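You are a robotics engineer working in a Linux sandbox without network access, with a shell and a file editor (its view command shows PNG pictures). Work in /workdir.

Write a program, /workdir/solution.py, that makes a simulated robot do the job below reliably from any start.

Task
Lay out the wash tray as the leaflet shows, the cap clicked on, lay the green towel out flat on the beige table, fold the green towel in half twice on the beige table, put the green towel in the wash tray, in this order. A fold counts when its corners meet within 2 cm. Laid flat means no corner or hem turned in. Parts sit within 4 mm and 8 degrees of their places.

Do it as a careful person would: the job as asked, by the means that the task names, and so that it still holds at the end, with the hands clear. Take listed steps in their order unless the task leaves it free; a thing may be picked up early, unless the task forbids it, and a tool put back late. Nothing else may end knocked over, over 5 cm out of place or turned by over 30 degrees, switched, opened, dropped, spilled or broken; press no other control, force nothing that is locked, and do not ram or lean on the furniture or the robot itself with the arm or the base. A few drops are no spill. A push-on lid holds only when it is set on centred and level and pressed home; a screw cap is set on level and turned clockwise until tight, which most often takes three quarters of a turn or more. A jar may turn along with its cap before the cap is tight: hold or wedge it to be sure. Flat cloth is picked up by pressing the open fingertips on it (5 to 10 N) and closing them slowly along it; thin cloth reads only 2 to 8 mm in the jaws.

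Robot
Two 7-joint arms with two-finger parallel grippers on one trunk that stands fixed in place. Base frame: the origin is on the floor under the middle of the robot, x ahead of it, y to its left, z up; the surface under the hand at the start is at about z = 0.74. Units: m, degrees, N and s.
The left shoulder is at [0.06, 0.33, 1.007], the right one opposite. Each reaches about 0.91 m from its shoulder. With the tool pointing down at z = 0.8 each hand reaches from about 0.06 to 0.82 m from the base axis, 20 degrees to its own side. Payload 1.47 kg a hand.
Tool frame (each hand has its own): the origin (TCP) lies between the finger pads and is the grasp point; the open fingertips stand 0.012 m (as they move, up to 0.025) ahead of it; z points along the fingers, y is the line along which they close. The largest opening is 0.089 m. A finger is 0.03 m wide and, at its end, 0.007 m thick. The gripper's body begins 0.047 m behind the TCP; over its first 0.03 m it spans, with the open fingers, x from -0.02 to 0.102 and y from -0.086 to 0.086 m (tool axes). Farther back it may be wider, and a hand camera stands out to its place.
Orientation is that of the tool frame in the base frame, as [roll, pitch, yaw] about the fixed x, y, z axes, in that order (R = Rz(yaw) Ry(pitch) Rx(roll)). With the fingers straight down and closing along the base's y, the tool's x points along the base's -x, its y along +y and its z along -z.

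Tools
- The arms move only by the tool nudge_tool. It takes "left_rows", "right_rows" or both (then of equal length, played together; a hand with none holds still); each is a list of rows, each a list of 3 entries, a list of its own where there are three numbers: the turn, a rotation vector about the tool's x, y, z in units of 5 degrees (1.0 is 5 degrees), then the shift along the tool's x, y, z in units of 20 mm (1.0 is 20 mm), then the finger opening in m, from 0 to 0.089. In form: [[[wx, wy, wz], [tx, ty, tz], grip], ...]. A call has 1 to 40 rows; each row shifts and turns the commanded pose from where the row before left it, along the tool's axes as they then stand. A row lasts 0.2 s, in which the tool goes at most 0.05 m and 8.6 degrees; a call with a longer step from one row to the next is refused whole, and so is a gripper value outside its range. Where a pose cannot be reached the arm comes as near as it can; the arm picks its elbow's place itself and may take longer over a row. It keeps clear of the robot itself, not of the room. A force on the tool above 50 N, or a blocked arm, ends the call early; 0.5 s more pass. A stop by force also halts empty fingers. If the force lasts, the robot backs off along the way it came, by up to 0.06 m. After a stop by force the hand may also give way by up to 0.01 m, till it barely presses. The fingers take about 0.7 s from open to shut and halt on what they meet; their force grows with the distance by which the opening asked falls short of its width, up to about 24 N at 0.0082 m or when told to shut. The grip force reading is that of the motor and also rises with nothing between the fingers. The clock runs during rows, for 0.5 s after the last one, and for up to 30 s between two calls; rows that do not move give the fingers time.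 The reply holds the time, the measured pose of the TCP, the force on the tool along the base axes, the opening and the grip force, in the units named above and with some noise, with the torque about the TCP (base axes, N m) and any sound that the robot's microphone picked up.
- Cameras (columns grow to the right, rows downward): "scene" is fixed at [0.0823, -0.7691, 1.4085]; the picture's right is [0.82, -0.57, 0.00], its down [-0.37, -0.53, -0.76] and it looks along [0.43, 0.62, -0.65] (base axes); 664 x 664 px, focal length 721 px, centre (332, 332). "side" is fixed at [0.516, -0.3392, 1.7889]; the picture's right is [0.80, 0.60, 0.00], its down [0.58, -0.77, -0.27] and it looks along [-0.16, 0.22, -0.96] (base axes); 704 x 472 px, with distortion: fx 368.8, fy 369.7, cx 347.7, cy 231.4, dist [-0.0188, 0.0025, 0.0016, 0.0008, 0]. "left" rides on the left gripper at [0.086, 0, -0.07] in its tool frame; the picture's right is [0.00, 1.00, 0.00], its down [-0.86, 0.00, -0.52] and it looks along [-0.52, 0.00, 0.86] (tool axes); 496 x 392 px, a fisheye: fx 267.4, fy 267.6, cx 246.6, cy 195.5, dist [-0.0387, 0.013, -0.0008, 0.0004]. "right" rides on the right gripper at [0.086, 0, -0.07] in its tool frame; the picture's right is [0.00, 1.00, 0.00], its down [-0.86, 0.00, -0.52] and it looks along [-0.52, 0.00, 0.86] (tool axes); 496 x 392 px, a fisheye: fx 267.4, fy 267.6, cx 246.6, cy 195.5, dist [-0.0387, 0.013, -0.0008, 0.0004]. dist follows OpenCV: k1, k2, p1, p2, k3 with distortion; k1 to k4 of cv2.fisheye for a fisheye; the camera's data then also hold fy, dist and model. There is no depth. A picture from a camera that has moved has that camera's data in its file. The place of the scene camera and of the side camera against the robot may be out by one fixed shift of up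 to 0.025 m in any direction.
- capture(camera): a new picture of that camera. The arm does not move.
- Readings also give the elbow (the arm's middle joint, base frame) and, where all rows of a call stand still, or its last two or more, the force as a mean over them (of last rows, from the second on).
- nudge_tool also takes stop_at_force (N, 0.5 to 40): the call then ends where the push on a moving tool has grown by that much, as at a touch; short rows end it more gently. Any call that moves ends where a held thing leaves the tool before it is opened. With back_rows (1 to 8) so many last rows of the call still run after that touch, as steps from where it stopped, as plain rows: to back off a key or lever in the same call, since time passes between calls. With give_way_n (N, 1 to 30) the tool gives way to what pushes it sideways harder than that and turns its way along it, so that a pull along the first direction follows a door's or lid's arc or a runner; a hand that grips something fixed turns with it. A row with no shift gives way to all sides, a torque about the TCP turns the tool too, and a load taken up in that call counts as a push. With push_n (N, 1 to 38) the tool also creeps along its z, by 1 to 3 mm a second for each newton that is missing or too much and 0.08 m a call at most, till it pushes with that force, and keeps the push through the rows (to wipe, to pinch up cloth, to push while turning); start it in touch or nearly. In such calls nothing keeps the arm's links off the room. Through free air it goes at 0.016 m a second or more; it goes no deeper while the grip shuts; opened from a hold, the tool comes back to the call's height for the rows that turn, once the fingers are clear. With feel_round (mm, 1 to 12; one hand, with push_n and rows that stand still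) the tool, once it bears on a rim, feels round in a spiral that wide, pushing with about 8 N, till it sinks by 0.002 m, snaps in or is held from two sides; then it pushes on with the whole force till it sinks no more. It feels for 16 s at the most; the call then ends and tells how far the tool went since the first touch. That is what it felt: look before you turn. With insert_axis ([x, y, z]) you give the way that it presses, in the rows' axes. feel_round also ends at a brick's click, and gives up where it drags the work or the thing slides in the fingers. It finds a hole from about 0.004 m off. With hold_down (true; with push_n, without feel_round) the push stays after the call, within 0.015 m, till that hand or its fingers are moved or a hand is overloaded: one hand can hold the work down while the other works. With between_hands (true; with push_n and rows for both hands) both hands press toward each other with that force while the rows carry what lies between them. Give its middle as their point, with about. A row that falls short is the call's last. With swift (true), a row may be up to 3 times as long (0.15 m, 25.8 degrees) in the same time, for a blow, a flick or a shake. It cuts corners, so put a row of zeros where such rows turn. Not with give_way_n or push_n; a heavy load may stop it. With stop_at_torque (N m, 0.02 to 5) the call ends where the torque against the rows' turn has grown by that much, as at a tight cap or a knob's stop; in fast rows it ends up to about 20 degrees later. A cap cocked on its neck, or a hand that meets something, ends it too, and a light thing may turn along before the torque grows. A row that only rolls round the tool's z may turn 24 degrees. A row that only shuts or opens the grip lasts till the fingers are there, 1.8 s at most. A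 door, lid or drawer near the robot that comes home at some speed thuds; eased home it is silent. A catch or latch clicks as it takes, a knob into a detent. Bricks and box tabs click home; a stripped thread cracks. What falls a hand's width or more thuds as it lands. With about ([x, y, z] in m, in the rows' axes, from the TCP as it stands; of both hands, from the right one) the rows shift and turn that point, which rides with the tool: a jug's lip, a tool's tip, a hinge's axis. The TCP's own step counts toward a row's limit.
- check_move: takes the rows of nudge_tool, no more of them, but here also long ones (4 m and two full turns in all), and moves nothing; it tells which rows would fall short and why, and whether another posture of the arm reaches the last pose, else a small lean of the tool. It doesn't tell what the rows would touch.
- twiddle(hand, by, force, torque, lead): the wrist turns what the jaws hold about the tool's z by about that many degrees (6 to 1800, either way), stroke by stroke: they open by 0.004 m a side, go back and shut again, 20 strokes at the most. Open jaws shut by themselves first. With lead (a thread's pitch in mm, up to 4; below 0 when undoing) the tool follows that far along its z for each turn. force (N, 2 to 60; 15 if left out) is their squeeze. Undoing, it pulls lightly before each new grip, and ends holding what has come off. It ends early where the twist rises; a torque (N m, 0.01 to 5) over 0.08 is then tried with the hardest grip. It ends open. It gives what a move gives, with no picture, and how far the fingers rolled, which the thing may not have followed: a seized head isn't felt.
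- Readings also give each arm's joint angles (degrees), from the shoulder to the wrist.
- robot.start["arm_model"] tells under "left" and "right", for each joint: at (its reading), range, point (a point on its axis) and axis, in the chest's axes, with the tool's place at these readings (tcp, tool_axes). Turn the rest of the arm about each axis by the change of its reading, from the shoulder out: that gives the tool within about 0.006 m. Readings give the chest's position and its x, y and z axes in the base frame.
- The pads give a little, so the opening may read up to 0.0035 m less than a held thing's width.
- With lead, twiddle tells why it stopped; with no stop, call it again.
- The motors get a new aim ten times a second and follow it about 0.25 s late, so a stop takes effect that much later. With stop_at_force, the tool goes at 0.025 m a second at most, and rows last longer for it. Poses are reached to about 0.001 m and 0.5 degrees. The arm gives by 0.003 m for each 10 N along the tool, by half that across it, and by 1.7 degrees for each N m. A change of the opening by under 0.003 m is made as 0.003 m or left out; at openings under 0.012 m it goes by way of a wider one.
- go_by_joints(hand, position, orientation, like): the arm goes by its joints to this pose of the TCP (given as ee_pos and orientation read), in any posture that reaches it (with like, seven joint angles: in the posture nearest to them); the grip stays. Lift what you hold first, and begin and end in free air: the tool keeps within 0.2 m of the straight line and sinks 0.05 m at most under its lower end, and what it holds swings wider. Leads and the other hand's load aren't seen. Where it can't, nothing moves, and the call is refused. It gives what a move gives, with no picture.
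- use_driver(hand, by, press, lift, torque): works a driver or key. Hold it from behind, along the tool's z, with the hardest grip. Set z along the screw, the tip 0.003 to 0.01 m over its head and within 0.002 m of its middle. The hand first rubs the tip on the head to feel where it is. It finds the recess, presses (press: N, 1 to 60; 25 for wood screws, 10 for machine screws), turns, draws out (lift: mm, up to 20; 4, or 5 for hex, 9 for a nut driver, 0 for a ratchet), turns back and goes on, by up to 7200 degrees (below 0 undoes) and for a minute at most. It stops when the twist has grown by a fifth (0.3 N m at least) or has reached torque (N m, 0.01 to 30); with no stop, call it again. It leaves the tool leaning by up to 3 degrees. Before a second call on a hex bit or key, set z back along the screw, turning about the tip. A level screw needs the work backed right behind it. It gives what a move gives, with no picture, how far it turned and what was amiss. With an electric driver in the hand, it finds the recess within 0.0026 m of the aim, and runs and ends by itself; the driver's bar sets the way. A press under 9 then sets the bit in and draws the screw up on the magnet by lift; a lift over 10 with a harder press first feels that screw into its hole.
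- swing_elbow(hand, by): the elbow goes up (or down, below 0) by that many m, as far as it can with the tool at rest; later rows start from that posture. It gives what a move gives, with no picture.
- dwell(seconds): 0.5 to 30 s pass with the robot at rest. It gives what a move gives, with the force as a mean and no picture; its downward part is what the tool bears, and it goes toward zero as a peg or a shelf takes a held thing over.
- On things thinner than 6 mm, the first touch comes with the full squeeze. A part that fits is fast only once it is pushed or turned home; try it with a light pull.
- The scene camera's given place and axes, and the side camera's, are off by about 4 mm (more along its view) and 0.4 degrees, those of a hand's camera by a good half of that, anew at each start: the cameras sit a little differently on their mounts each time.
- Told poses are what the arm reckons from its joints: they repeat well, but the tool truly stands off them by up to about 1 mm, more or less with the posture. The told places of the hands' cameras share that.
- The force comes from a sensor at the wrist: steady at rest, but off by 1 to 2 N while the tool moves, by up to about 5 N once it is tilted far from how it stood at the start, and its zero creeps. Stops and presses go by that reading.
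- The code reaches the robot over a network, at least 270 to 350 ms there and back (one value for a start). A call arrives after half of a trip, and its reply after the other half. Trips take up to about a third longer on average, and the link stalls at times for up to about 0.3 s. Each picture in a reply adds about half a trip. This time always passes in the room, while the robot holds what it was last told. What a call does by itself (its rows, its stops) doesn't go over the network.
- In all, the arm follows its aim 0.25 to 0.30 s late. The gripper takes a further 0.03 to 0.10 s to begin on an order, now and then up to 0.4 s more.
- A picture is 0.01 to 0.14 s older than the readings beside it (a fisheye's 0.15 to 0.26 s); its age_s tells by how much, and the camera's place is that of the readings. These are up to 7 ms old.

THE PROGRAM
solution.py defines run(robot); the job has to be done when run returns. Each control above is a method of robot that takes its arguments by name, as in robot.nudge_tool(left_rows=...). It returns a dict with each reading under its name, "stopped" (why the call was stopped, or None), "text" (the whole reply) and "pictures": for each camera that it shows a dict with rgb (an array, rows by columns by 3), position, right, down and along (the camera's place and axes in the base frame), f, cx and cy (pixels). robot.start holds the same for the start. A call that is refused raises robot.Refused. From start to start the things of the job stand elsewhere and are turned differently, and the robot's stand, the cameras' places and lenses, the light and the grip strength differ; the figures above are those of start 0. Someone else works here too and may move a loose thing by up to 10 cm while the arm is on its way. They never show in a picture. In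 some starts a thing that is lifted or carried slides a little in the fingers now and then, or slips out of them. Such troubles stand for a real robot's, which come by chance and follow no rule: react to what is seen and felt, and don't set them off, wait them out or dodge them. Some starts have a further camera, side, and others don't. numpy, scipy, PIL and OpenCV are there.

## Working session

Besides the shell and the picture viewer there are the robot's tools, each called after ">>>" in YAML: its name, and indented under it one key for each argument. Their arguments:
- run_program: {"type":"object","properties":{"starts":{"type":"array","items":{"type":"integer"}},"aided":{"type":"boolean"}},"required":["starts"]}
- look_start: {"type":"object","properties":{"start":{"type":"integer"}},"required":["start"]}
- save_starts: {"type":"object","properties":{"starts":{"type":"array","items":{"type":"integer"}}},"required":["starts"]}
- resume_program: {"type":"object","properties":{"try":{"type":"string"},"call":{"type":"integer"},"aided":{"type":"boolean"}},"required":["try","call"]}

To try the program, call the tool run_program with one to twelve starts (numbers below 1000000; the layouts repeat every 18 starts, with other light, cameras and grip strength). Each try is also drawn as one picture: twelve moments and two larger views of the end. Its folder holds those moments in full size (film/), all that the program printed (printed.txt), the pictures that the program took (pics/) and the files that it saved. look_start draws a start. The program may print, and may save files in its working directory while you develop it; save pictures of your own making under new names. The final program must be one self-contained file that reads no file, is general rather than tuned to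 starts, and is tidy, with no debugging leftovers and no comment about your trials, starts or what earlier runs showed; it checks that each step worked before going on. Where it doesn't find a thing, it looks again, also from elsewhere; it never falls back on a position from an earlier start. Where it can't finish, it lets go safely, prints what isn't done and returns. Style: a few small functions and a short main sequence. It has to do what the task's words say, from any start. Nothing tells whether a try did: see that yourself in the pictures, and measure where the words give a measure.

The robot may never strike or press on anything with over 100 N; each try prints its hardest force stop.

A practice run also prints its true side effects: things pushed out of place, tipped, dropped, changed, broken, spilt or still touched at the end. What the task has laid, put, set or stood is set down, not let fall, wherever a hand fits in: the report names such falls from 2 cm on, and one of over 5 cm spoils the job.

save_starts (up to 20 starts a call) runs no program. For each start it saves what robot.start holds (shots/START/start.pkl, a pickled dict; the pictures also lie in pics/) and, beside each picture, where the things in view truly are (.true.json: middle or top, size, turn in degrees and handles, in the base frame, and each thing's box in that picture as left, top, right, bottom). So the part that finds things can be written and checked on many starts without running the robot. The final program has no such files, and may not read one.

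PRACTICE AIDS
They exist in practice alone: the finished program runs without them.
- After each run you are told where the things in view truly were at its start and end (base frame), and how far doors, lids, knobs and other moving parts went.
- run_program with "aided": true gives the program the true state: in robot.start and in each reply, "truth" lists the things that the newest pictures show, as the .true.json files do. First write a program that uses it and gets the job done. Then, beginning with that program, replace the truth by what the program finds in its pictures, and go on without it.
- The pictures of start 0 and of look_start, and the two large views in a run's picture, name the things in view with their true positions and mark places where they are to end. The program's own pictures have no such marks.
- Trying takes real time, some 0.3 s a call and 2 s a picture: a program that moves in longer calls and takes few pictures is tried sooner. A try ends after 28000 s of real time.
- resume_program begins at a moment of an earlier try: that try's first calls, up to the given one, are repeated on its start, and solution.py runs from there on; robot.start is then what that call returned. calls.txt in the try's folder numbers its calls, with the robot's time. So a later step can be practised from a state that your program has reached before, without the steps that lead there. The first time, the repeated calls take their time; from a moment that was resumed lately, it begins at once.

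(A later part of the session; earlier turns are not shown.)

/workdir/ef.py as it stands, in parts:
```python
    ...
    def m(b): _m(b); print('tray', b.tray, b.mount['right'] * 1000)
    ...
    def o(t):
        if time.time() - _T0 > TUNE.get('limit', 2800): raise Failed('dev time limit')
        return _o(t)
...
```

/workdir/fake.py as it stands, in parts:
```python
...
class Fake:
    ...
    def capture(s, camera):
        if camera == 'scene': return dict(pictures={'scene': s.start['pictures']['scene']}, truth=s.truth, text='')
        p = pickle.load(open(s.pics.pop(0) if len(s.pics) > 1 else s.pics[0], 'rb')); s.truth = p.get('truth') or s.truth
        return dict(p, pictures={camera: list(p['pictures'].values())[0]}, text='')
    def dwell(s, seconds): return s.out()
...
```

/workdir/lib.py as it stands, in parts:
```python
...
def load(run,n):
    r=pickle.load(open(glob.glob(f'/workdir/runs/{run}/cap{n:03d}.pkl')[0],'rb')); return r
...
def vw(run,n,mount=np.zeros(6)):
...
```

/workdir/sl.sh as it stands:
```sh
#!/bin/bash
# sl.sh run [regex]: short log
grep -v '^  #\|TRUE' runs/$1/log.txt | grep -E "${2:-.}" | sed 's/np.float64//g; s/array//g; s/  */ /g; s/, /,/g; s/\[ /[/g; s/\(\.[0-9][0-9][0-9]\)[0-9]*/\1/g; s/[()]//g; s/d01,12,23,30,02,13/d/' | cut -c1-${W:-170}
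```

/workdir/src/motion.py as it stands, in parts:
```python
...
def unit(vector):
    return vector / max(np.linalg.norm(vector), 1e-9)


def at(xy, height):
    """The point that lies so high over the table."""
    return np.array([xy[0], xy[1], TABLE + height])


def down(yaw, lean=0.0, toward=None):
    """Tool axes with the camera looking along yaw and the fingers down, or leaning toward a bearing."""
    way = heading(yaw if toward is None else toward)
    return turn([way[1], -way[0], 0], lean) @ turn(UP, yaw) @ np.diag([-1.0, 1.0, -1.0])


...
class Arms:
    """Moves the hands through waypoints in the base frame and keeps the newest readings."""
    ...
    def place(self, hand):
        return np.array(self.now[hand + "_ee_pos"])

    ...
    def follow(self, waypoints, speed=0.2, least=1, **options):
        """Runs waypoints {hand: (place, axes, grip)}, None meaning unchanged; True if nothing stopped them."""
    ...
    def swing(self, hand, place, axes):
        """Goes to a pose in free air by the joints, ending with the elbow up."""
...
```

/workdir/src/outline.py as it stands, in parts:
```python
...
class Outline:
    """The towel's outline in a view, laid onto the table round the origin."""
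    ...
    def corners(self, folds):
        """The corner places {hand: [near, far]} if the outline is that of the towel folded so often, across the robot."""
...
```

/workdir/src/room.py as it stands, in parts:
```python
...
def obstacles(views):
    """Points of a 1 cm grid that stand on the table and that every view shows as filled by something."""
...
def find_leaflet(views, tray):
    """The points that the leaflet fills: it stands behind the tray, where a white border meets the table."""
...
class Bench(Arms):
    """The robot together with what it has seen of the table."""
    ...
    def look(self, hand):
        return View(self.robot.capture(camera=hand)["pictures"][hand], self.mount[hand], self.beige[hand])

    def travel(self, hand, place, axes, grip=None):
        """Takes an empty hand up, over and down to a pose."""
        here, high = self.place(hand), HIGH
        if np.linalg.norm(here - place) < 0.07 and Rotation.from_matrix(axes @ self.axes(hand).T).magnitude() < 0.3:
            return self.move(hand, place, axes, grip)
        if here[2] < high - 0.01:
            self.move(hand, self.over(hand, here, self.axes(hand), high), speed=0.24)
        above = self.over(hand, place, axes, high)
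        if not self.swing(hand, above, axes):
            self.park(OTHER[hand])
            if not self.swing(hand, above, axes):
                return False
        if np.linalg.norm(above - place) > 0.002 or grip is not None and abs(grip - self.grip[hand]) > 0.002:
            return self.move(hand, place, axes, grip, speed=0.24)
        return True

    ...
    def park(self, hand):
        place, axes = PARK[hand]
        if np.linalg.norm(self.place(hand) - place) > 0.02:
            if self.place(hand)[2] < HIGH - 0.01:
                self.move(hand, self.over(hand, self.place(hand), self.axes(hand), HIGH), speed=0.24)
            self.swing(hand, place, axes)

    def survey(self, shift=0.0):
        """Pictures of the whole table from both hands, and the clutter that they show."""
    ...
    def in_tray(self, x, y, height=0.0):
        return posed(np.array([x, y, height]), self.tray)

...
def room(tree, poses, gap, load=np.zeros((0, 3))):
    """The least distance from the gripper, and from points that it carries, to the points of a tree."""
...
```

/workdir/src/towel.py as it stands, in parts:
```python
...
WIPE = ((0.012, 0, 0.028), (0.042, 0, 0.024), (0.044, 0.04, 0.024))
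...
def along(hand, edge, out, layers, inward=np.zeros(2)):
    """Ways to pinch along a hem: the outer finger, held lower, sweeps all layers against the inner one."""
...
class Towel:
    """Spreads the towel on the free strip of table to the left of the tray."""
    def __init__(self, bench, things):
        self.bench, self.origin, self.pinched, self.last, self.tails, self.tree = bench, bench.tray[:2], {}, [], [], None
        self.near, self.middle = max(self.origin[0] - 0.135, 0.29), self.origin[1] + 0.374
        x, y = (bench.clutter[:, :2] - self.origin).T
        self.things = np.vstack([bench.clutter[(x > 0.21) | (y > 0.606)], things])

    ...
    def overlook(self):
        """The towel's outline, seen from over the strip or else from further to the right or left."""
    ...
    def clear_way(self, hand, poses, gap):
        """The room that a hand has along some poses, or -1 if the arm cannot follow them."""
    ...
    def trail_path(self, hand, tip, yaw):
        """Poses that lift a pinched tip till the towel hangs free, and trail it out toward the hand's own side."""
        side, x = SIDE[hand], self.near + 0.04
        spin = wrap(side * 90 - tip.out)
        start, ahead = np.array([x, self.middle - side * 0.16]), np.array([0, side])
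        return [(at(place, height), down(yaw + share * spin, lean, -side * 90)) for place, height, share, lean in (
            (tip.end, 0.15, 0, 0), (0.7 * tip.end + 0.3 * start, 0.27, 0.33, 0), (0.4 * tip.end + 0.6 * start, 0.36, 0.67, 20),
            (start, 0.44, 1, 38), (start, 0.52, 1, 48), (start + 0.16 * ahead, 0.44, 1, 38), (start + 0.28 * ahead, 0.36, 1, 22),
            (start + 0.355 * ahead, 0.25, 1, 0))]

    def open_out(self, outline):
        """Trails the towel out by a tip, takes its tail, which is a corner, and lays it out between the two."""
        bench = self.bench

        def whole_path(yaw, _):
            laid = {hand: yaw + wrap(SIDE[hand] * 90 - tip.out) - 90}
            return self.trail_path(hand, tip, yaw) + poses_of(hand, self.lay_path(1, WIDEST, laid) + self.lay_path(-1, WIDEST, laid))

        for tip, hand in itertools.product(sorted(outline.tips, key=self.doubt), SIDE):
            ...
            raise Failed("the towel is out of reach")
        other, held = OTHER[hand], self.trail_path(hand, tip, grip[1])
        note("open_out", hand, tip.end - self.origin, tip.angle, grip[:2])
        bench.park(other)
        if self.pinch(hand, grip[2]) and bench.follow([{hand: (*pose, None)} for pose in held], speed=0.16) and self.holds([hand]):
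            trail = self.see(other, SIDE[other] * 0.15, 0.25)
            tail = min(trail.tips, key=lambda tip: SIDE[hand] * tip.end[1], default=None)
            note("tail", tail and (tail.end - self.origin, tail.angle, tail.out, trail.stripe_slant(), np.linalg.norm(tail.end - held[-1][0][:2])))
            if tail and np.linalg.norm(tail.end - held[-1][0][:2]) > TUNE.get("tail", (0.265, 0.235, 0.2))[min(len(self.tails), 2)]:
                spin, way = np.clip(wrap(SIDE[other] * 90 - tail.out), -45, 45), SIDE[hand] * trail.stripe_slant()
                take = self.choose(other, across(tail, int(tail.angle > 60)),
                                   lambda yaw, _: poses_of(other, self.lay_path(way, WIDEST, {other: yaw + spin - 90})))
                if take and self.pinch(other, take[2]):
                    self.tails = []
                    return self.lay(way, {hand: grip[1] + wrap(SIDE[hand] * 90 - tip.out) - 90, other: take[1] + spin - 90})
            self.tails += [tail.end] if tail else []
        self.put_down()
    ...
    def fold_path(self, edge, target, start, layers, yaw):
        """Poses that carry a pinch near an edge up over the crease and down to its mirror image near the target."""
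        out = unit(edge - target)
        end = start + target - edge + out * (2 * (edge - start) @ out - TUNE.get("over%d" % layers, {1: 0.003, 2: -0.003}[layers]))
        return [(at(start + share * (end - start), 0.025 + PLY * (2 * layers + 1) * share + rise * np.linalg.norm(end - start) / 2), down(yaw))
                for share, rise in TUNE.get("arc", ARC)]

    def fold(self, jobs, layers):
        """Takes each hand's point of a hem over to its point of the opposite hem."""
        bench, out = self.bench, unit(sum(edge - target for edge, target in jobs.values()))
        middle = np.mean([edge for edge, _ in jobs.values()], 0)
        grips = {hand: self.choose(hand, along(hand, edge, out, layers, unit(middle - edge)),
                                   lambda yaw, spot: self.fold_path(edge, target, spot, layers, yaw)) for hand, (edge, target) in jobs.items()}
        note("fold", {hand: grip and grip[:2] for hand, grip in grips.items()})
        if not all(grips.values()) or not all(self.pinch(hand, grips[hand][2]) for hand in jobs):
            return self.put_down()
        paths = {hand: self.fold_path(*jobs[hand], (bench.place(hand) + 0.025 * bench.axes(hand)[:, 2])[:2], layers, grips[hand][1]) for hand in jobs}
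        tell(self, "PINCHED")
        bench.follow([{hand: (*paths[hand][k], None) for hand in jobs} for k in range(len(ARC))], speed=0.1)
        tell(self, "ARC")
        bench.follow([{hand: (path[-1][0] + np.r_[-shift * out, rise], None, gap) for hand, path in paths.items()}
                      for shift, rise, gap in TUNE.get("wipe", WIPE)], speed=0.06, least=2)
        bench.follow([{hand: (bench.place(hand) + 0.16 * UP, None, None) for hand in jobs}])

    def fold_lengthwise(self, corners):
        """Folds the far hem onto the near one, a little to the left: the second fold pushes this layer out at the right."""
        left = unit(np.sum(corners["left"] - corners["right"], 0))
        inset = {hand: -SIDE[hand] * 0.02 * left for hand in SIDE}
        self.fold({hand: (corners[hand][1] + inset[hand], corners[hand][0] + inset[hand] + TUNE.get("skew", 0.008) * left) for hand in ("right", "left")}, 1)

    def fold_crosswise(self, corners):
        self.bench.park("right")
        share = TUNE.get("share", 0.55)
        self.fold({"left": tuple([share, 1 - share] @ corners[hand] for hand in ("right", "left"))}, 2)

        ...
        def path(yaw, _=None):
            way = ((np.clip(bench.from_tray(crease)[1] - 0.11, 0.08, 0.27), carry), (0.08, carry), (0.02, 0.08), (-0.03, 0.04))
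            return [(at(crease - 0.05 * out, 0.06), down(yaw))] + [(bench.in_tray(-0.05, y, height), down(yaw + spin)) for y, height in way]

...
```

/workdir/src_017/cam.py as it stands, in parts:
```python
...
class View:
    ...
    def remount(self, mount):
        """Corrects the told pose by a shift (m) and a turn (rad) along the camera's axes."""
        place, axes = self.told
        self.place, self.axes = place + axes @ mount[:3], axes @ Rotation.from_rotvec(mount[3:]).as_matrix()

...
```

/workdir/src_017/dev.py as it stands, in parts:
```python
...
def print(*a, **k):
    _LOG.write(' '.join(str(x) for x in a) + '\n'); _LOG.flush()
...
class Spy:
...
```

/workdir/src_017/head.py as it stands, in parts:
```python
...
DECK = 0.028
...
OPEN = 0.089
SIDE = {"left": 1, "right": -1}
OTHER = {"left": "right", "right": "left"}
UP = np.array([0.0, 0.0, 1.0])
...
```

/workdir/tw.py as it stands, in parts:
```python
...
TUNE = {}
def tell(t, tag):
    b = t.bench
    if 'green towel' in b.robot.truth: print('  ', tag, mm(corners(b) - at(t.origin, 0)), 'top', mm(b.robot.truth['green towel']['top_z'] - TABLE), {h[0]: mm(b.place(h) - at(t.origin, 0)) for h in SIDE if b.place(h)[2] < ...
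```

```bash
cd /workdir && cat lib.py | head -70; cat base.py mkbases.py; wc -c bases.py; cat ec.py | head -40; sed -n 366,374p runs/019_start27/calls.txt | cut -c1-150; python3 -c "
import json
for t in json.load(open('shots/9/pics/000_scene.true.json')) if False else []: pass
"; ls shots/9 shots/9/pics
```

```text
note=print
import pickle, glob, sys, json, time
for f in ['head','motion','cam','shapes','room','parts','outline']: exec(open(f'/workdir/src/{f}.py').read())
np.set_printoptions(precision=4, suppress=True, linewidth=200)
def load(run,n):
    r=pickle.load(open(glob.glob(f'/workdir/runs/{run}/cap{n:03d}.pkl')[0],'rb')); return r
def view(r): return View(list(r['pictures'].values())[0])
def ortho(v,x0,x1,y0,y1,h,res):
    xs=np.arange(x1,x0,-res); ys=np.arange(y1,y0,-res)
    P=np.stack([*np.meshgrid(xs,ys,indexing='ij'),np.full((len(xs),len(ys)),TABLE+h)],-1)
    px=v.pixels(P).astype(np.float32)
    return cv2.remap(np.ascontiguousarray(v.rgb[:,:,::-1]),px[...,0],px[...,1],cv2.INTER_CUBIC)
def tile(ims,cols,out):
    H=max(i.shape[0] for i in ims); W=max(i.shape[1] for i in ims)
    ims=[np.pad(i,((0,H-i.shape[0]),(0,W-i.shape[1]),(0,0))) for i in ims]
    while len(ims)%cols: ims.append(ims[0]*0)
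    cv2.imwrite(out,np.vstack([np.hstack(ims[i:i+cols]) for i in range(0,len(ims),cols)]))
PAL=np.array([(140,170,180),(255,255,255),(120,120,120),(0,0,0),(30,70,120),(0,160,0),(200,160,255),(160,0,200),(0,120,255),(0,230,230),(255,0,0)],np.uint8)
def labimg(v): return (PAL[v.labels]*(0.5+0.5*v.clear[...,None])).astype(np.uint8)
TRUE={'white soap dish':DISH,'pink soap':SOAP,'orange hand scrubber':SCRUBBER,'yellow lotion bottle':BOTTLE,'white push cap':CAP}
import re
def caps(run): return sorted(int(f[-7:-4]) for f in glob.glob(f'/workdir/runs/{run}/cap*.pkl'))
def hmap(pts):
    H=np.zeros((90,150)); i=np.round((pts[:,0]-0.15)/0.01).astype(int); j=np.round((pts[:,1]+0.7)/0.01).astype(int)
    np.maximum.at(H,(i,j),pts[:,2]-TABLE)
    return cv2.resize(cv2.applyColorMap((H[::-1,::-1]/0.27*255).astype(np.uint8),cv2.COLORMAP_TURBO),None,fx=3.3,fy=3.3,interpolation=cv2.INTER_NEAREST)

_B={}
def vw(run,n,mount=np.zeros(6)):
    r=load(run,n); h=list(r['pictures'])[0]; s=int(run.split('start')[1].split('_')[0])
    if (run,h) not in _B:
        import os
        f=f'/workdir/runs/{run}/start.pkl'
        st=pickle.load(open(f if os.path.exists(f) else f'/workdir/shots/{s}/start.pkl','rb')); _B[run,h]=View(st['pictures'][h]).beige
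    v=View(r['pictures'][h],mount,_B[run,h]); v.hand=h; v.truth={t['name']:t for t in r.get('truth') or []}; v.n=n
    return v

class FakeRobot:
    Refused=Exception
    def __init__(s,n): s.start=pickle.load(open(f'/workdir/shots/{n}/start.pkl','rb'))

def runinfo(run):
    L=open(f'/workdir/runs/{run}/log.txt').read().split('\n'); tr=[l for l in L if l.startswith('tray')]
    n=[float(x) for x in re.findall(r'-?\d+\.?\d*(?:e-?\d+)?',tr[0])]
    return np.array(n[:2]), np.array(n[4:10])/1000
def towel_img(v,o,origin,res=0.0015,x0=-0.22,x1=0.26,y0=0.08,y1=0.66,text=''):
    im=ortho(v,origin[0]+x0,origin[0]+x1,origin[1]+y0,origin[1]+y1,0.004,res)
    px=lambda p:(int(round((origin[1]+y1-p[1])/res)),int(round((origin[0]+x1-p[0])/res)))
    if 'green towel' in v.truth:
        for i,c in enumerate(v.truth['green towel']['own_corners']): cv2.circle(im,px(c),2,(0,0,255),-1); cv2.putText(im,str(i),px(c),0,0.4,(0,0,255),1)
    if o is not None:
        for t in o.tips: cv2.line(im,px(t.place),px(t.place+0.02*heading(t.out)),(255,255,0),1); cv2.putText(im,'%d'%t.angle,px(t.place+0.025*heading(t.out)),0,0.35,(255,255,0),1)
        for _,a,b in o.long_edges()[:1]: cv2.line(im,px(a.place),px(b.place),(255,0,255),1)
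    cv2.putText(im,text,(3,12),0,0.4,(0,255,255),1)
    return im
def result_caps(run):
    L=open(f'/workdir/runs/{run}/log.txt').read().split('\n'); out=[]; n=None
    for l in L:
        m=re.match(r'  #(\d+) capture (left|right)',l)
        if m: n=int(m.group(1))
        if l.startswith('RESULT'): out.append(n)
    return out
import numpy as np, cv2, pickle
from scipy.spatial.transform import Rotation as Rot
np.set_printoptions(precision=4, suppress=True)
def rot(rpy): return Rot.from_euler('xyz', rpy, degrees=True).as_matrix()
def down(yaw=0.0, pitch=0.0, roll=0.0):
    """fingers down; yaw 0: camera toward the robot. pitch>0 tips the fingers forward"""
    return Rot.from_euler('ZYX', [yaw,-pitch,roll], degrees=True).as_matrix() @ np.diag([-1.0, 1, -1])
def tip(gap): return 0.012+np.sqrt(0.055**2-(0.035465-(0.089-gap)/2)**2)-0.042039

class Rig:
    def __init__(s, robot):
        s.r = robot; s.last = robot.start
        s.grip = {h: (0.089 if robot.start[h+'_finger_gap']>0.085 else 0 if robot.start[h+'_grasp_force']>5 else robot.start[h+'_finger_gap']) for h in ('left','right')}
    def pose(s, h):
        return np.array(s.last[h+'_ee_pos']), rot(s.last[h+'_orientation'])
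    def count(s,h,q,Q,step,turn=8.0):
        p,R=s.pose(h)
        d=0 if q is None else np.linalg.norm(np.array(q)-p)/step
        a=0 if Q is None else np.degrees(Rot.from_matrix(R.T@Q).magnitude())/turn
        return max(1,int(np.ceil(max(d,a))))
    def rows(s, h, q, Q, g, k):
        p, R = s.pose(h); out = []
        q = p if q is None else np.array(q, float); Q = R if Q is None else Q
        g0=s.grip[h]
        if g is not None: s.grip[h] = g
        w = Rot.from_matrix(R.T @ Q).as_rotvec()
        dR = Rot.from_rotvec(w/k).as_matrix(); d = (q-p)/k
        for i in range(k):
            out.append([(np.degrees(w)/k/5).tolist(), (R.T @ d/0.02).tolist(), float(g0+(s.grip[h]-g0)*(i+1)/k)])
            R = R @ dR
        return out
    def both(s, step=0.04, n=None, kw={}, **t):
        t={h:(list(v)+[None]*3)[:3] for h,v in t.items()}
        k=n or max(s.count(h,v[0],v[1],step) for h,v in t.items())
        rows={h+'_rows':s.rows(h,*v,k) for h,v in t.items()}
        for i in range(0,k,40):
            s.last=s.r.nudge_tool(**{h:r[i:i+40] for h,r in rows.items()},**kw)
            if s.last['stopped']: print('stopped', s.last['stopped']); break
        for k_ in s.last:
            if 'reach' in k_ or 'sound' in k_ or 'heard' in k_: print(k_, s.last[k_])
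        return s.last
    def go(s, h, q=None, Q=None, g=None, step=0.04, n=None, **kw):
        return s.both(step,n,kw,**{h:(q,Q,g)})
    def snap(s, cam, name=None):
        r = s.r.capture(camera=cam); pic = r['pictures'][cam]
        if name: pickle.dump((pic, r.get('truth')), open(name+'.pkl','wb'))
        if 'truth' in r: s.truth=r['truth']
        return pic
    def show(s,tag,*hs):
        for h in hs or ('left','right'):
            L=s.last
            print(tag,h,'t',L['t'],L[h+'_ee_pos'],'F',L[h+'_force'],'gap',L[h+'_finger_gap'],L[h+'_grasp_force'],L[h+'_joint angles'])
        for t in s.last.get('truth') or []:
            if t['name']=='green towel': print('   towel',t['own_corners'],t['lies_open'],t['top_z'])
import pickle,re,sys
exec(open('lib.py').read())
out={}
for run,call in [a.split(':') for a in sys.argv[1:]]:
    st=pickle.load(open(f'runs/{run}/start.pkl','rb')); L=open(f'runs/{run}/log.txt').read().split('\n')
    stop=[i for i,l in enumerate(L) if l.startswith(f'  #{call} ')][0]
    tr=[l for l in L[:stop] if l.startswith('tray')]
    nums=lambda s:[float(x) for x in re.findall(r'-?\d+\.?\d*(?:e-?\d+)?',s)]
    out[int(run.split('start')[1])]=dict(arm_model=st['arm_model'],chest=st['chest position'],beige={h:View(st['pictures'][h]).beige.tolist() for h in SIDE},mount=[x/1000 for x in nums(tr[0])[4:10]],tray=nums(tr[-1])[:4],f=list(st['pictures']['scene']['position']))
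    print(run,L[stop][:100],out[int(run.split('start')[1])]['tray'],st['pictures']['scene']['position'])
open('bases.py','w').write('BASES = '+repr(out)+'\n'+'''
def resume(robot):
    robot = Spy(robot)
    f = np.array(robot.capture(camera='scene')['pictures']['scene']['position'])
    key = min(BASES, key=lambda k: np.linalg.norm(BASES[k]['f'] - f)); base = BASES[key]
    robot.start = dict(robot.dwell(seconds=0.5), arm_model=base['arm_model']); robot.start['chest position'] = base['chest']
    b = Bench.__new__(Bench); Arms.__init__(b, robot)
    b.mount = {'left': np.zeros(6), 'right': np.array(base['mount'])}; b.beige = {h: np.array(v, np.float32) for h, v in base['beige'].items()}
    b.tray = np.array(base['tray']); b.grip = {h: (b.gap(h) if b.gap(h) > 0.015 else 0.0) for h in SIDE}; b.key = key
    print('base', key, b.tray)
    return b
''')
8314 bases.py

def fake_clutter(b):
    pts = [b.in_tray(x + 0.027 * np.cos(a), y + 0.027 * np.sin(a), z) for x, y, h in ((0.05, 0.65, 0.15), (0.145, 0.65, 0.15), (-0.045, 0.64, 0.06), (-0.123, 0.685, 0.13)) for a in np.arange(0, 6.2, 0.5) for z in np.arange(0, h + 0.001, 0.01)]
    pts += [b.in_tray(0.23 + 0.45 * z, y, z) for y in np.arange(-0.16, 0.29, 0.01) for z in np.arange(0, 0.27, 0.01)]
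    pts += [b.in_tray(x, 0.145, 0.028) for x in np.arange(-0.15, 0.151, 0.01)]
    b.clutter = np.array(pts)

def test(t, hand, i, kind, a, c, push=7, tilt=0):
    b = t.bench; snap(b); C = corners(b); o = t.o
    tip = min(o.tips, key=lambda p: np.linalg.norm(p.place - C[i, :2])); out = heading(tip.out)
    if kind == 'across':
        spot, yaw, gap, shift = C[i, :2] - a * out, tip.out, c, np.zeros(2)
    elif kind == 'along':
        spot, yaw, gap = C[i, :2] - out * (a - c) / 2, tip.out + 90 * SIDE[hand], a + c; shift = -out * (gap / 2 - 0.003)
    else:
        e, out = tip.sides[kind], -tip.sides[1 - kind]
        spot, yaw, gap = C[i, :2] + 0.017 * e - out * (a - c) / 2, bearing(-e), a + c; shift = -out * (gap / 2 - 0.003)
    if b.model[hand].solve(at(spot, 0.03), down(yaw), margin=8) is None: yaw += 180
    axes = down(yaw, -tilt, bearing(out))
    b.travel(hand, at(spot, 0.045) - 0.025 * axes[:, 2] * [1, 1, 0], axes, gap) if np.linalg.norm(b.place(hand)[:2] - spot) > 0.06 else b.move(hand, at(spot, 0.045) - 0.025 * axes[:, 2] * [1, 1, 0], axes, gap)
    b.move(hand, b.place(hand) - 0.03 * UP, stop_at_force=push - 2)
    b.move(hand, b.place(hand) + np.r_[shift * 0.85, 0], grip=0.009, least=int(gap / 0.007), push_n=push)
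    g1 = b.gap(hand), b.now[hand + '_grasp_force']
    P = b.place(hand)
    b.follow([{hand: (P + np.r_[shift * 0.15, 0.002], None, 0.004)}, {hand: (None, None, 0.0)}])
    g2 = b.gap(hand), b.now[hand + '_grasp_force']
    if g2[1] < 15 and g2[0] > 0.001:
        b.follow([{hand: (None, None, 0.0032)}, {hand: (None, None, 0.0)}])
    g3 = b.gap(hand), b.now[hand + '_grasp_force']; P = b.place(hand)
    b.move(hand, P + [0, 0, 0.04], speed=0.1); b.look(hand); E = corners(b); Q = b.place(hand); g4 = b.gap(hand), b.now[hand + '_grasp_force']
    b.follow([{hand: (P - [0, 0, 0.001], None, None)}] + [{hand: (P - np.r_[shift * s, 0.001], None, gap * s)} for s in (0.25, 0.5, 0.75, 1)] + [{hand: (P + np.r_[-shift, 0.025], None, None)}], speed=0.1); snap(b); F = corners(b)
    print('LAB', hand, i, kind, a, c, push, tilt, *['%.1f/%d' % (g[0] * 1000, g[1]) for g in (g1, g2, g3, g4)], 'lifted', mm(np.r_[(E[i] - Q)[:2] @ out, (E[i] - Q)[2]]), 'after', mm(F[i] - C[i]), 'real %d' % (time.time() - _T0))

def run(robot):
    import traceback
    try:
        b = resume(robot); fake_clutter(b); t = Towel(b); b.park('left'); t.o = t.see(); report(t, 'lab', t.o)
        for k in (('across', 0.028, 0.05), ('across', 0.035, 0.06), ('along', 0.06, -0.005), (0, 0.05, -0.005), (1, 0.06, -0.006), (0, 0.045, 0.004, 7, 3)):
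            test(t, 'right', 0, *k)
        b.park('right')
366 857.7 s nudge_tool
367 859.9 s nudge_tool
368 862.3 s nudge_tool
369 865.4 s go_by_joints
370 869.0 s go_by_joints
371 870.8 s nudge_tool
372 871.2 s capture
373 875.3 s go_by_joints
374 877.2 s nudge_tool
shots/9:
pics
start.pkl

shots/9/pics:
000_left.json
000_left.png
000_left.true.json
000_right.json
000_right.png
000_right.true.json
000_scene.json
000_scene.png
000_scene.true.json
000_side.json
000_side.png
000_side.true.json
```

```bash
cd /workdir && cat >> lib.py <<'E'

def bench_of(run):
    """A Bench rebuilt from a run's survey."""
    class R: start=pickle.load(open(f'/workdir/runs/{run}/start.pkl','rb')); Refused=Exception
    b=Bench(R); L=open(f'/workdir/runs/{run}/log.txt').read().split('\n'); k=[i for i,l in enumerate(L) if l.startswith('tray')]
    nums=lambda s:[float(x) for x in re.findall(r'-?\d+\.?\d*(?:e-?\d+)?',s)]
    first=nums(L[k[0]]); b.tray=np.array(first[:4]); b.mount['right']=np.array(first[4:10])/1000
    ns=[int(m.group(1)) for l in L[:k[0]] for m in [re.match(r'  #(\d+) capture (left|right)',l)] if m]
    b.views=[vw(run,n) for n in ns]
    for v in b.views: v.remount(b.mount[v.hand])
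    b.clutter=obstacles(b.views); b.leaflet=find_leaflet(b.views[:6],b.tray)
    return b
E
cat > t14.py <<'E'
exec(open('lib.py').read()); TUNE={}; exec(open('src/towel.py').read()); note=lambda *a:None
ims=[]
for run in ('019_start23','019_start24','019_start27'):
    b=bench_of(run); t=Towel(b,b.leaflet); P=t.things-at(b.tray[:2],0)
    Q=P[(P[:,0]<.22)&(P[:,1]<.72)&(P[:,1]>.3)]
    print(run); 
    for y in np.arange(.60,.70,.01):
        print('%.2f'%y,' '.join('%2d'%round(100*max([q[2] for q in Q if abs(q[0]-x)<.0051 and abs(q[1]-y)<.0051],default=0)) for x in np.arange(-.17,.19,.01)))
import json
for t in json.load(open('shots/9/pics/000_side.true.json')): print(t if isinstance(t,str) else {k:v for k,v in t.items() if k in('name','centre','size')})
E
python3 t14.py 2>&1 | cut -c1-200
```

```text
019_start23
0.60  0  0  0  0  0  0  0  0  0  0  0  0  0  0  0  0  0  0  0  0  0  0  0  0  0  0  0  0  0  0  0  0  0  0  0  0
0.61  0  0  0  0  0  0  0  0  0  0  0  0  0  0  0  0  0  0  0  0  0  0  0  0  0  0  0  0  0  0  0  0  0  0  0  0
0.62  0  0  0  0  0  0  0  0  0  0  0  0  0  0  0  0  0  0  0  0  0  0  0  0  0  0  0  0  0  0  0  0  0  0  0  0
0.63  0  0  0  0  0  0  0  0  0  0  0  0  0  0  0  0  0  0  0  0  0 16 15 13 12 10  0  0  0  0  0 16 16 16 14  0
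0.64  0  0  0  0  0  0  0  0  0  0  0  0  0  0  0  0  0  0  0  0 16 16 16 16 16 12 16 15 13 12 15 16 16 15 14  0
0.65  0  0  0  0  0  0  0  0  0  0  0  0  0  0  0  0  0  0  0  0 16 16 16 16 16 16 16 12 11 13 15 16 16 15 15 13
0.66  0  0  0  0  0 11  0  0  0  0  0  0  0  0  0  0  0  0  0  0  0 15 15 15 15 15 11 11 11 13 14 15 15 15 14 14
0.67  0  0  0  7  8 10  8  4  0  0  0  0  0  0  0  0  0  0  0  0  0 14 15 15 14 11 11 11 11 12 14 14 15 15 14 13
0.68  0  0  0  6  7 10  7  6  0  0  0  0  0  0  0  0  0  0  0  0  0  0  0  5  9 10 11 10 10  9  8  7 14 14 14 13
0.69  0  0  0  5  6 11 11 11  0  0  0  0  0  0  0  0  0  0  0  0  0  0  0  0  0  3 10  9  8  7  6  6 16 14  0  0
019_start24
0.60  0  0  0  0  0  0  0  0  0  0  0  0  0  0  0  0  0  0  0  0  0  0  0  0  0  0  0  0  0  0  0  0  0  0  0  0
0.61  0  0  0  0  0  0  0  0  0  0  0  0  0  0  0  0  0  0  0  0  0  0  0  0  0  0  0  0  0  0  0  0  0  0  0  0
0.62  0  0  0  0  0  0  0  0  0  0  0  0  0  0  0  0  0  0  0  0  0  0  0  0  0  0  0  0  0  0  0  0  0  0  0  0
0.63  0  0  0  0  0  0  0  0  0  0  0  0  0  0  0  0  0  0  0  0  0  0 16 16 15 13  0  0  0  0  0 16 16 15 14  0
0.64  0  0  0  0  0  0  0  0  0  0  0  0  0  0  0  0  0  0  0  0  0 16 16 16 16 15 16 16  0  0  0 16 16 16 15  8
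0.65  0  0  0  0  0  0  0  0  0  0  0  0  0  0  0  0  0  0  0  0  0 16 16 16 16 15 15 14 14 14 15 16 16 15 15 13
0.66  0  0  0  0  4  6  6  0  0  0  0  0  0  0  0  0  0  0  0  0  0 15 15 15 15 14 14 14 14 14 14 15 15 15 14 13
0.67  0  0  0  0  8 13 14  8  0  0  0  0  0  0  0  0  0  0  0  0  0  0  0  4  3  0  0  0  0  0  0  0 14 14 14  0
0.68  0  0  0  5  7 13 13  7  0  0  0  0  0  0  0  0  0  0  0  0  0  0  0  0  0  0  0  0  0  0  0  0  0  0  0  0
0.69  0  0  0  3  6 12 11  5  0  0  0  0  0  0  0  0  0  0  0  0  0  0  0  0  0  0  0  0  0  0  0  0  0  0  0  0
019_start27
0.60  0  0  0  0  0  0  0  0  0  0  0  0  0  0  0  0  0  0  0  0  0  0  0  0  0  0  0  0  0  0  0  0  0  0  0  0
0.61  0  0  0  0  0  0  0  0  0  0  0  0  0  0  0  0  0  0  0  0  0  0  0  0  0  0  0  0  0  0  0  0  0  0  0  0
0.62  0  0  0  0  0  0  0  0  0  0  0  0  0  0  0  0  0  0  0  0  0  0  0  0  0  0  0  0  0  0  0  0  0  0  0  0
0.63  0  0  0  0  0  0  0  0  0  0  0  0  0  0  0  0  0  0  0  0  0 16 16 16 15 14  0  0  0  0  0 16 16 15 15  0
0.64  0  0  0  0  0  0  0  0  0  0  0  0  0  0  0  0  0  0  0  0  0 16 16 16 16 15 13  0  0  0 16 16 16 16 15  0
0.65  0  0  0  0  0  0  0  0  0  0  0  0  0  7  7  6  0  0  0  0 16 16 16 16 16 15 12  0  0  0 16 16 16 16 15 14
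0.66  0  0  0  0  7  7  5  0  0  0  0  0  0  0  0  0  0  0  0  0  0 16 16 16 15 15 14  0  0  0 15 16 16 15 15 14
0.67  0  0  0  0  8 11 10  8  0  0  0  0  0  0  0  0  0  0  0  0  0  0  9 15 14  0  0  0  0  0  0 15 15 14 14  0
0.68  0  0  0  5  7 14 12  7  0  0  0  0  0  0  0  0  0  0  0  0  0  0  0  0  0  0  0  0  0  0  0  0  0  0  0  0
0.69  0  0  0  5  8 12  6  5  0  0  0  0  0  0  0  0  0  0  0  0  0  0  0  0  0  0  0  0  0  0  0  0  0  0  0  0
time_s
things
```

```bash
cd /workdir && python3 - <<'E'
import json
for t in json.load(open('shots/9/pics/000_side.true.json'))['things']: print({k:v for k,v in t.items() if k in('name','centre','size','top')})
E
cat > t14.py <<'E'
exec(open('lib.py').read()); TUNE={}; exec(open('src/towel.py').read()); note=lambda *a:None
for run,n in (('019_start23',381),('019_start27',391)):
    b=bench_of(run); t=Towel(b,b.leaflet); v=vw(run,n); v.remount(b.mount['right']); o=Outline(v,t.origin); c=o.corners(1)
    rim = [b.in_tray(x, y, DECK) for x in np.arange(-0.153, 0.154, 0.004) for y in (-0.142, 0.147)]
    t.tree = cKDTree(np.vstack([t.things, rim]))
    print({h:c[h]-t.origin for h in c})
    edge,target=[[.55,.45]@c[h] for h in ('right','left')]; out=unit(edge-target)
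    for cost,yaw,p in list(along('left',edge,out,2))[:2]:
        spot,axes,gap,shift=p[0]; poses=[(at(spot,.03),axes)]+t.fold_path(edge,target,spot+shift,2,yaw)
        print(round(yaw),[round(t.clear_way('left',[q],gap)*1000) for q in poses],[q[0][:2]-t.origin for q in poses[::8]])
E
python3 t14.py
```

```text
{'name': 'white soap dish', 'centre': [0.704, -0.003, 0.749], 'size': [0.09, 0.058, 0.018]}
{'name': 'pink soap', 'centre': [0.568, -0.092, 0.753], 'size': [0.074, 0.044, 0.026]}
{'name': 'orange hand scrubber', 'centre': [0.559, 0.031, 0.755], 'size': [0.032, 0.076, 0.03]}
{'name': 'yellow lotion bottle', 'centre': [0.66, 0.244, 0.793], 'size': [0.05, 0.05, 0.106]}
{'name': 'white push cap', 'centre': [0.661, 0.149, 0.751], 'size': [0.033, 0.033, 0.023]}
{'name': 'green towel', 'centre': [0.363, 0.024, 0.764]}
{'name': 'beige table', 'top': [0.547, 0.183, 0.74], 'size': [1.515, 0.685]}
{'name': 'wash tray', 'top': [0.351, -0.39, 0.746], 'size': [0.278, 0.205]}
{'name': 'pink fridge bottle', 'centre': [0.445, 0.26, 0.815], 'size': [0.053, 0.053, 0.15]}
{'name': 'pink fridge bottle', 'centre': [0.54, 0.26, 0.815], 'size': [0.053, 0.053, 0.15]}
{'name': 'pink fridge bottle', 'centre': [0.54, 0.35, 0.815], 'size': [0.053, 0.053, 0.15]}
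{'name': 'small yellow funnel', 'centre': [0.445, 0.35, 0.775], 'size': [0.058, 0.058, 0.07]}
{'name': 'steel brush cup', 'centre': [0.35, 0.25, 0.77], 'size': [0.049, 0.049, 0.06]}
{'name': 'wash tray leaflet', 'centre': [0.743, -0.34, 0.873], 'size': [0.42, 0.193, 0.265]}
{'name': 'small yellow funnel', 'centre': [0.35, 0.34, 0.775], 'size': [0.058, 0.058, 0.07]}
{'name': 'wash tray', 'centre': [0.395, -0.39, 0.754], 'size': [0.29, 0.306, 0.028]}
{'left': array([[-0.135 ,  0.5689],
       [ 0.0054,  0.5836]]), 'right': array([[-0.128 ,  0.172 ],
       [ 0.014 ,  0.1639]])}
-179 [-1, 46, 167, 208, 224, 202, 158, 117, 75] [array([-0.0645,  0.1867]), array([-0.071 ,  0.5311])]
1 [-1, 46, 167, 208, 224, 202, 158, 117, -1000] [array([-0.0645,  0.1867]), array([-0.071 ,  0.5311])]
{'left': array([[-0.131 ,  0.5874],
       [ 0.0112,  0.5907]]), 'right': array([[-0.1305,  0.1785],
       [ 0.014 ,  0.172 ]])}
-180 [3, 52, 169, 211, 227, 204, 160, 90, 53] [array([-0.0656,  0.194 ]), array([-0.0668,  0.5445])]
0 [3, 52, 169, 211, 227, 204, 160, 91, 53] [array([-0.0656,  0.194 ]), array([-0.0668,  0.5445])]
```

```bash
cd /workdir && cat > mkstate.py <<'E'
exec(open('lib.py').read()); TUNE={}; exec(open('src/towel.py').read()); note=lambda *a:None
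out={}
for run in sys.argv[1:]:
    b=bench_of(run); t=Towel(b,b.leaflet); st=b.robot.start; P=t.things; P=P[(P[:,0]<b.tray[0]+.4)&(P[:,1]<b.tray[1]+.75)]
    L=open(f'runs/{run}/log.txt').read().split('\n'); tr=[l for l in L if re.match(r'tray \[',l)][-1]
    tray=[float(x) for x in re.findall(r'-?\d+\.?\d*(?:e-?\d+)?',tr)][:4]
    out[run]=dict(arm_model=st['arm_model'],chest=st['chest position'],beige={h:b.beige[h].tolist() for h in SIDE},mount=b.mount['right'].tolist(),tray=tray,f=list(st['pictures']['scene']['position']),things=np.unique((P*100).round().astype(int),axis=0).ravel().tolist())
open('state.py','w').write('BASES = '+repr(out).replace(', ',',')+'\n'+'''
def resume(robot):
    robot = Spy(robot)
    f = np.array(robot.capture(camera='scene')['pictures']['scene']['position'])
    key = min(BASES, key=lambda k: np.linalg.norm(BASES[k]['f'] - f)); base = BASES[key]
    robot.start = dict(robot.dwell(seconds=0.5), arm_model=base['arm_model']); robot.start['chest position'] = base['chest']
    b = Bench.__new__(Bench); Arms.__init__(b, robot)
    b.mount = {'left': np.zeros(6), 'right': np.array(base['mount'])}; b.beige = {h: np.array(v, np.float32) for h, v in base['beige'].items()}
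    b.tray = np.array(base['tray']); b.grip = {h: (b.gap(h) if b.gap(h) > 0.015 else 0.0) for h in SIDE}; b.key = key
    b.clutter = np.zeros((0, 3)); print('tray', b.tray, b.mount['right'] * 1000, key)
    return Towel(b, np.array(base['things']).reshape(-1, 3) / 100)
''')
E
python3 mkstate.py 019_start27 019_start24 019_start23 && wc -c state.py && python3 - <<'E'
s=open('/workdir/src/towel.py').read()
old=s[s.index("        start, ahead = np.array([x, self.middle - side * 0.16])"):s.index("    def open_out(")]
new='''        start, end = np.array([x, self.middle - side * 0.155]), np.array([x, self.middle + side * 0.185])
        return [(at(place, height), down(yaw + share * spin, lean, -side * 90)) for place, height, share, lean in (
            (tip.end, 0.15, 0, 0), (0.7 * tip.end + 0.3 * start, 0.27, 0.33, 0), (0.4 * tip.end + 0.6 * start, 0.36, 0.67, 20),
            (start, 0.44, 1, 38), (start, 0.52, 1, 48), ((start + end) / 2, 0.35, 1, 24), (end, 0.2, 1, 0))]

'''
s=s.replace(old,new).replace('(0.265, 0.235, 0.2)','(0.315, 0.3, 0.26)')
old=s[s.index("        bench.follow([{hand: (path[-1][0] + np.r_[-shift * out, rise]"):s.index("        bench.follow([{hand: (bench.place(hand) + 0.16 * UP")]
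new='''        for shift, rise, gap in TUNE.get("wipe%d" % layers, WIPE):
            bench.follow([{hand: (path[-1][0] + np.r_[-shift * out, rise], None, gap) for hand, path in paths.items()}], speed=0.06, least=2)
            tell(self, "WIPE")
'''
s=s.replace(old,new)
open('/workdir/src/towel.py','w').write(s)
s=open('/workdir/src/room.py').read()
old='''            self.park(OTHER[hand])
            if not self.swing(hand, above, axes):'''
new='''            if self.grip[OTHER[hand]] > 0:
                self.park(OTHER[hand])
            if not self.swing(hand, above, axes):'''
assert old in s
open('/workdir/src/room.py','w').write(s.replace(old,new))
E
cat > mkx.sh <<'E'
#!/bin/bash
cd /workdir; ./build.sh src/{head,motion,cam,shapes,room,parts,outline,towel,main,dev}.py tw.py state.py ${1:-eh.py}
E
chmod +x mkx.sh; cat > eh.py <<'E'

def side_look(t, y, yaw):
    b = t.bench
    if b.travel('right', at([t.near + 0.02, t.origin[1] + y], 0.07), down(yaw, 25), OPEN): b.look('right')

def run(robot):
    import traceback
    try:
        t = resume(robot); b = t.bench
        TUNE.update(wipe1=((0.012, 0, 0.028), (0.022, 0.006, 0.028), (0.032, 0.012, 0.028), (0.046, 0.016, 0.028), (0.048, 0.05, 0.028)), skew=0.011,
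                    wipe2=((0.016, 0, 0.04), (0.026, 0.008, 0.04), (0.036, 0.016, 0.04), (0.05, 0.02, 0.036), (0.05, 0.05, 0.036)))
        t.fold_lengthwise(t.overlook().corners(0)); c = t.overlook().corners(1); side_look(t, 0.09, 90)
        t.fold_crosswise(c); c = t.overlook().corners(2)
    except Exception: print(traceback.format_exc())
    print('END real %d' % (time.time() - _T0))
E
./mkx.sh
```

```text
308471 state.py
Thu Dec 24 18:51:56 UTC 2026
```

>>> resume_program:
  try: "019_start27"
  call: 371
  aided: true

```text
start 27: the program ran to its end; ended at 976 s after 47 calls; force stops 0; side effects: none; picture: runs/020_start27/film.png
truly, at the start (base frame, m): white soap dish middle [0.704, -0.003, 0.749], turned -134.0 degrees; pink soap middle [0.568, -0.092, 0.753], turned -21.0 degrees; orange hand scrubber middle [0.559, 0.031, 0.755], turned 121.0 degrees; yellow lotion bottle middle [0.66, 0.244, 0.793], turned -1.0 degrees; white push cap middle [0.661, 0.149, 0.751], turned 12.0 degrees; green towel middle [0.363, 0.024, 0.764], its own corners [[0.367, 0.01, 0.743], [0.303, -0.077, 0.751], [0.331, 0.104, 0.743], [0.48, -0.028, 0.743]], 24% lying open; beige table top [0.547, 0.183, 0.74], turned 90.0 degrees; wash tray top [0.351, -0.39, 0.746], turned 90.0 degrees; pink fridge bottle middle [0.445, 0.26, 0.815], turned 90.0 degrees; pink fridge bottle middle [0.54, 0.26, 0.815], turned 90.0 degrees; steel brush cup middle [0.35, 0.25, 0.77], turned -90.0 degrees; pink fridge bottle middle [0.54, 0.35, 0.815], turned 90.0 degrees; short bottle brush middle [0.272, 0.295, 0.806], turned -90.0 degrees; small yellow funnel middle [0.445, 0.35, 0.775], turned 90.0 degrees; small yellow funnel middle [0.35, 0.34, 0.775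], turned 90.0 degrees; wash tray middle [0.395, -0.39, 0.754], turned -90.0 degrees
truly, at the end (base frame, m): white soap dish middle [0.503, -0.306, 0.769], turned -90.0 degrees; pink soap middle [0.503, -0.308, 0.777], turned -90.0 degrees; orange hand scrubber middle [0.504, -0.399, 0.773], turned 90.0 degrees; yellow lotion bottle middle [0.503, -0.48, 0.801], turned -90.0 degrees; white push cap middle [0.503, -0.48, 0.853], turned 42.0 degrees; green towel middle [0.338, 0.106, 0.752], its own corners [[0.28, 0.194, 0.743], [0.267, 0.197, 0.748], [0.269, 0.207, 0.753], [0.28, 0.194, 0.768]], 27% lying open; beige table top [0.547, 0.183, 0.74], turned 90.0 degrees; wash tray top [0.353, -0.39, 0.746], turned 90.0 degrees; pink fridge bottle middle [0.445, 0.26, 0.815], turned 90.0 degrees; black funnel peg middle [0.295, 0.425, 0.795], turned -90.0 degrees; pink fridge bottle middle [0.54, 0.35, 0.815], turned 90.0 degrees; black funnel peg middle [0.295, 0.48, 0.795], turned -90.0 degrees; small yellow funnel middle [0.35, 0.34, 0.775], turned 90.0 degrees; short bottle brush middle [0.272, 0.295, 0.806], turned -90.0 degrees; white bottle peg middle [0.295, 0.54, 0.803], turned -90.0 degrees; small yellow funnel middle [0.445, 0.35, 0.775], turned 90.0 degrees
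```

```bash
cd /workdir; W=200 ./sl.sh 020_start27 | grep -v '^corners\|SEEN'; grep capture runs/020_start27/log.txt; ls runs/020_start27/pics; cat m.py
```

```text
tray [0.396 -0.389 0. -0.358] [-1.030 0.901 -7.801 -0.110 2.114 -1.001] 019_start27
RESULT see real 1738 [[-120,577],[154,577],[154,183],[-116,180]] z [4,3,3,14] d [274,394,270,397,479,480] 14 1.0
fold {'right': 0,-92.153,'left': 20.320,87.846}
pinch right 0.046 0.004 28.3 0.028
pinch left 0.046 0.004 27.6 0.028
 PINCHED [[-114,577,4],[116,576,2],[112,185,1],[-111,180,14]] top 19 {'l': [115,553,28],'r': [113,202,29]}
 ARC [[-117,575,3],[-82,583,16],[-83,191,17],[-109,182,18]] top 32 {'l': [-85,560,42],'r': [-84,208,44]}
 WIPE [[-114,577,4],[-105,575,43],[-104,199,39],[-108,182,15]] top 43 {'l': [-96,562,44],'r': [-94,209,44]}
 WIPE [[-114,577,3],[-116,578,31],[-115,196,31],[-109,181,12]] top 31 {'l': [-106,562,51],'r': [-103,209,50]}
 WIPE [[-114,577,3],[-127,579,17],[-125,194,17],[-111,181,8]] top 21 {'l': [-116,563,57],'r': [-115,210,56]}
 WIPE [[-114,577,3],[-127,579,17],[-125,194,17],[-111,181,8]] top 21 {'l': [-129,563,60],'r': [-128,210,60]}
 WIPE [[-114,577,3],[-127,579,17],[-125,194,17],[-111,181,8]] top 21 {'l': [-132,563,95],'r': [-131,210,95]}
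RESULT see real 1871 [[-114,577],[-127,579],[-125,194],[-111,181]] z [3,17,17,8] d [19,385,21,396,383,398] 21 0.51
fold {'left': 48.970,-179.470}
pinch left 0.052 0.007 15.6 0.029
 PINCHED [[-115,572,3],[-128,574,17],[-125,222,38],[-102,203,3]] top 39 {'l': [-66,220,30]}
 ARC [[-117,583,3],[-130,586,16],[-125,562,61],[-110,532,29]] top 69 {'l': [-70,547,55]}
 WIPE [[-117,583,3],[-130,586,9],[-129,583,39],[-116,574,40]] top 55 {'l': [-69,560,58]}
 WIPE [[-117,583,3],[-130,586,8],[-128,596,13],[-117,583,28]] top 48 {'l': [-69,570,65]}
 WIPE [[-117,583,3],[-130,586,8],[-128,596,13],[-117,583,28]] top 48 {'l': [-68,579,74]}
 WIPE [[-117,583,3],[-130,586,8],[-128,596,13],[-117,583,28]] top 48 {'l': [-70,594,78]}
 WIPE [[-117,583,3],[-130,586,8],[-128,596,13],[-117,583,28]] top 48 {'l': [-70,594,108]}
RESULT see real 1962 [[-117,583],[-130,586],[-128,596],[-117,583]] z [3,8,13,28] d [14,11,22,25,19,24] 48 0.27
END real 1962
  #1 capture scene real 1733 took 1.5
  #4 capture right real 1738 took 2.1
  #27 capture right real 1871 took 1.5
  #30 capture right real 1878 took 2.0
  #47 capture right real 1962 took 1.5
425_scene.json
425_scene.png
428_right.json
428_right.png
452_right.json
452_right.png
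455_right.json
455_right.png
473_right.json
473_right.png
import cv2,numpy as np,sys
# m.py out cols height files...
out=sys.argv[1]; cols=int(sys.argv[2]); H=int(sys.argv[3]); ims=[]
for f in sys.argv[4:]:
    im=cv2.imread(f)
    if im.shape[:2]==(392,496): im=im[::-1,::-1]
    im=cv2.resize(im,None,fx=H/im.shape[0],fy=H/im.shape[0],interpolation=cv2.INTER_AREA if H<im.shape[0] else cv2.INTER_CUBIC)
    cv2.putText(im,f.split('/')[-1][:-4],(5,18),0,0.55,(0,255,255),1); ims.append(im)
rows=[np.hstack(ims[i:i+cols]) for i in range(0,len(ims),cols)]
W=max(r.shape[1] for r in rows)
cv2.imwrite(out,np.vstack([np.pad(r,((0,0),(0,W-r.shape[1]),(0,0))) for r in rows]))
```

```bash
cd /workdir && python3 m.py v/a.png 3 520 runs/020_start27/pics/{452,455,473}_right.png
```

```text
(no output)
```

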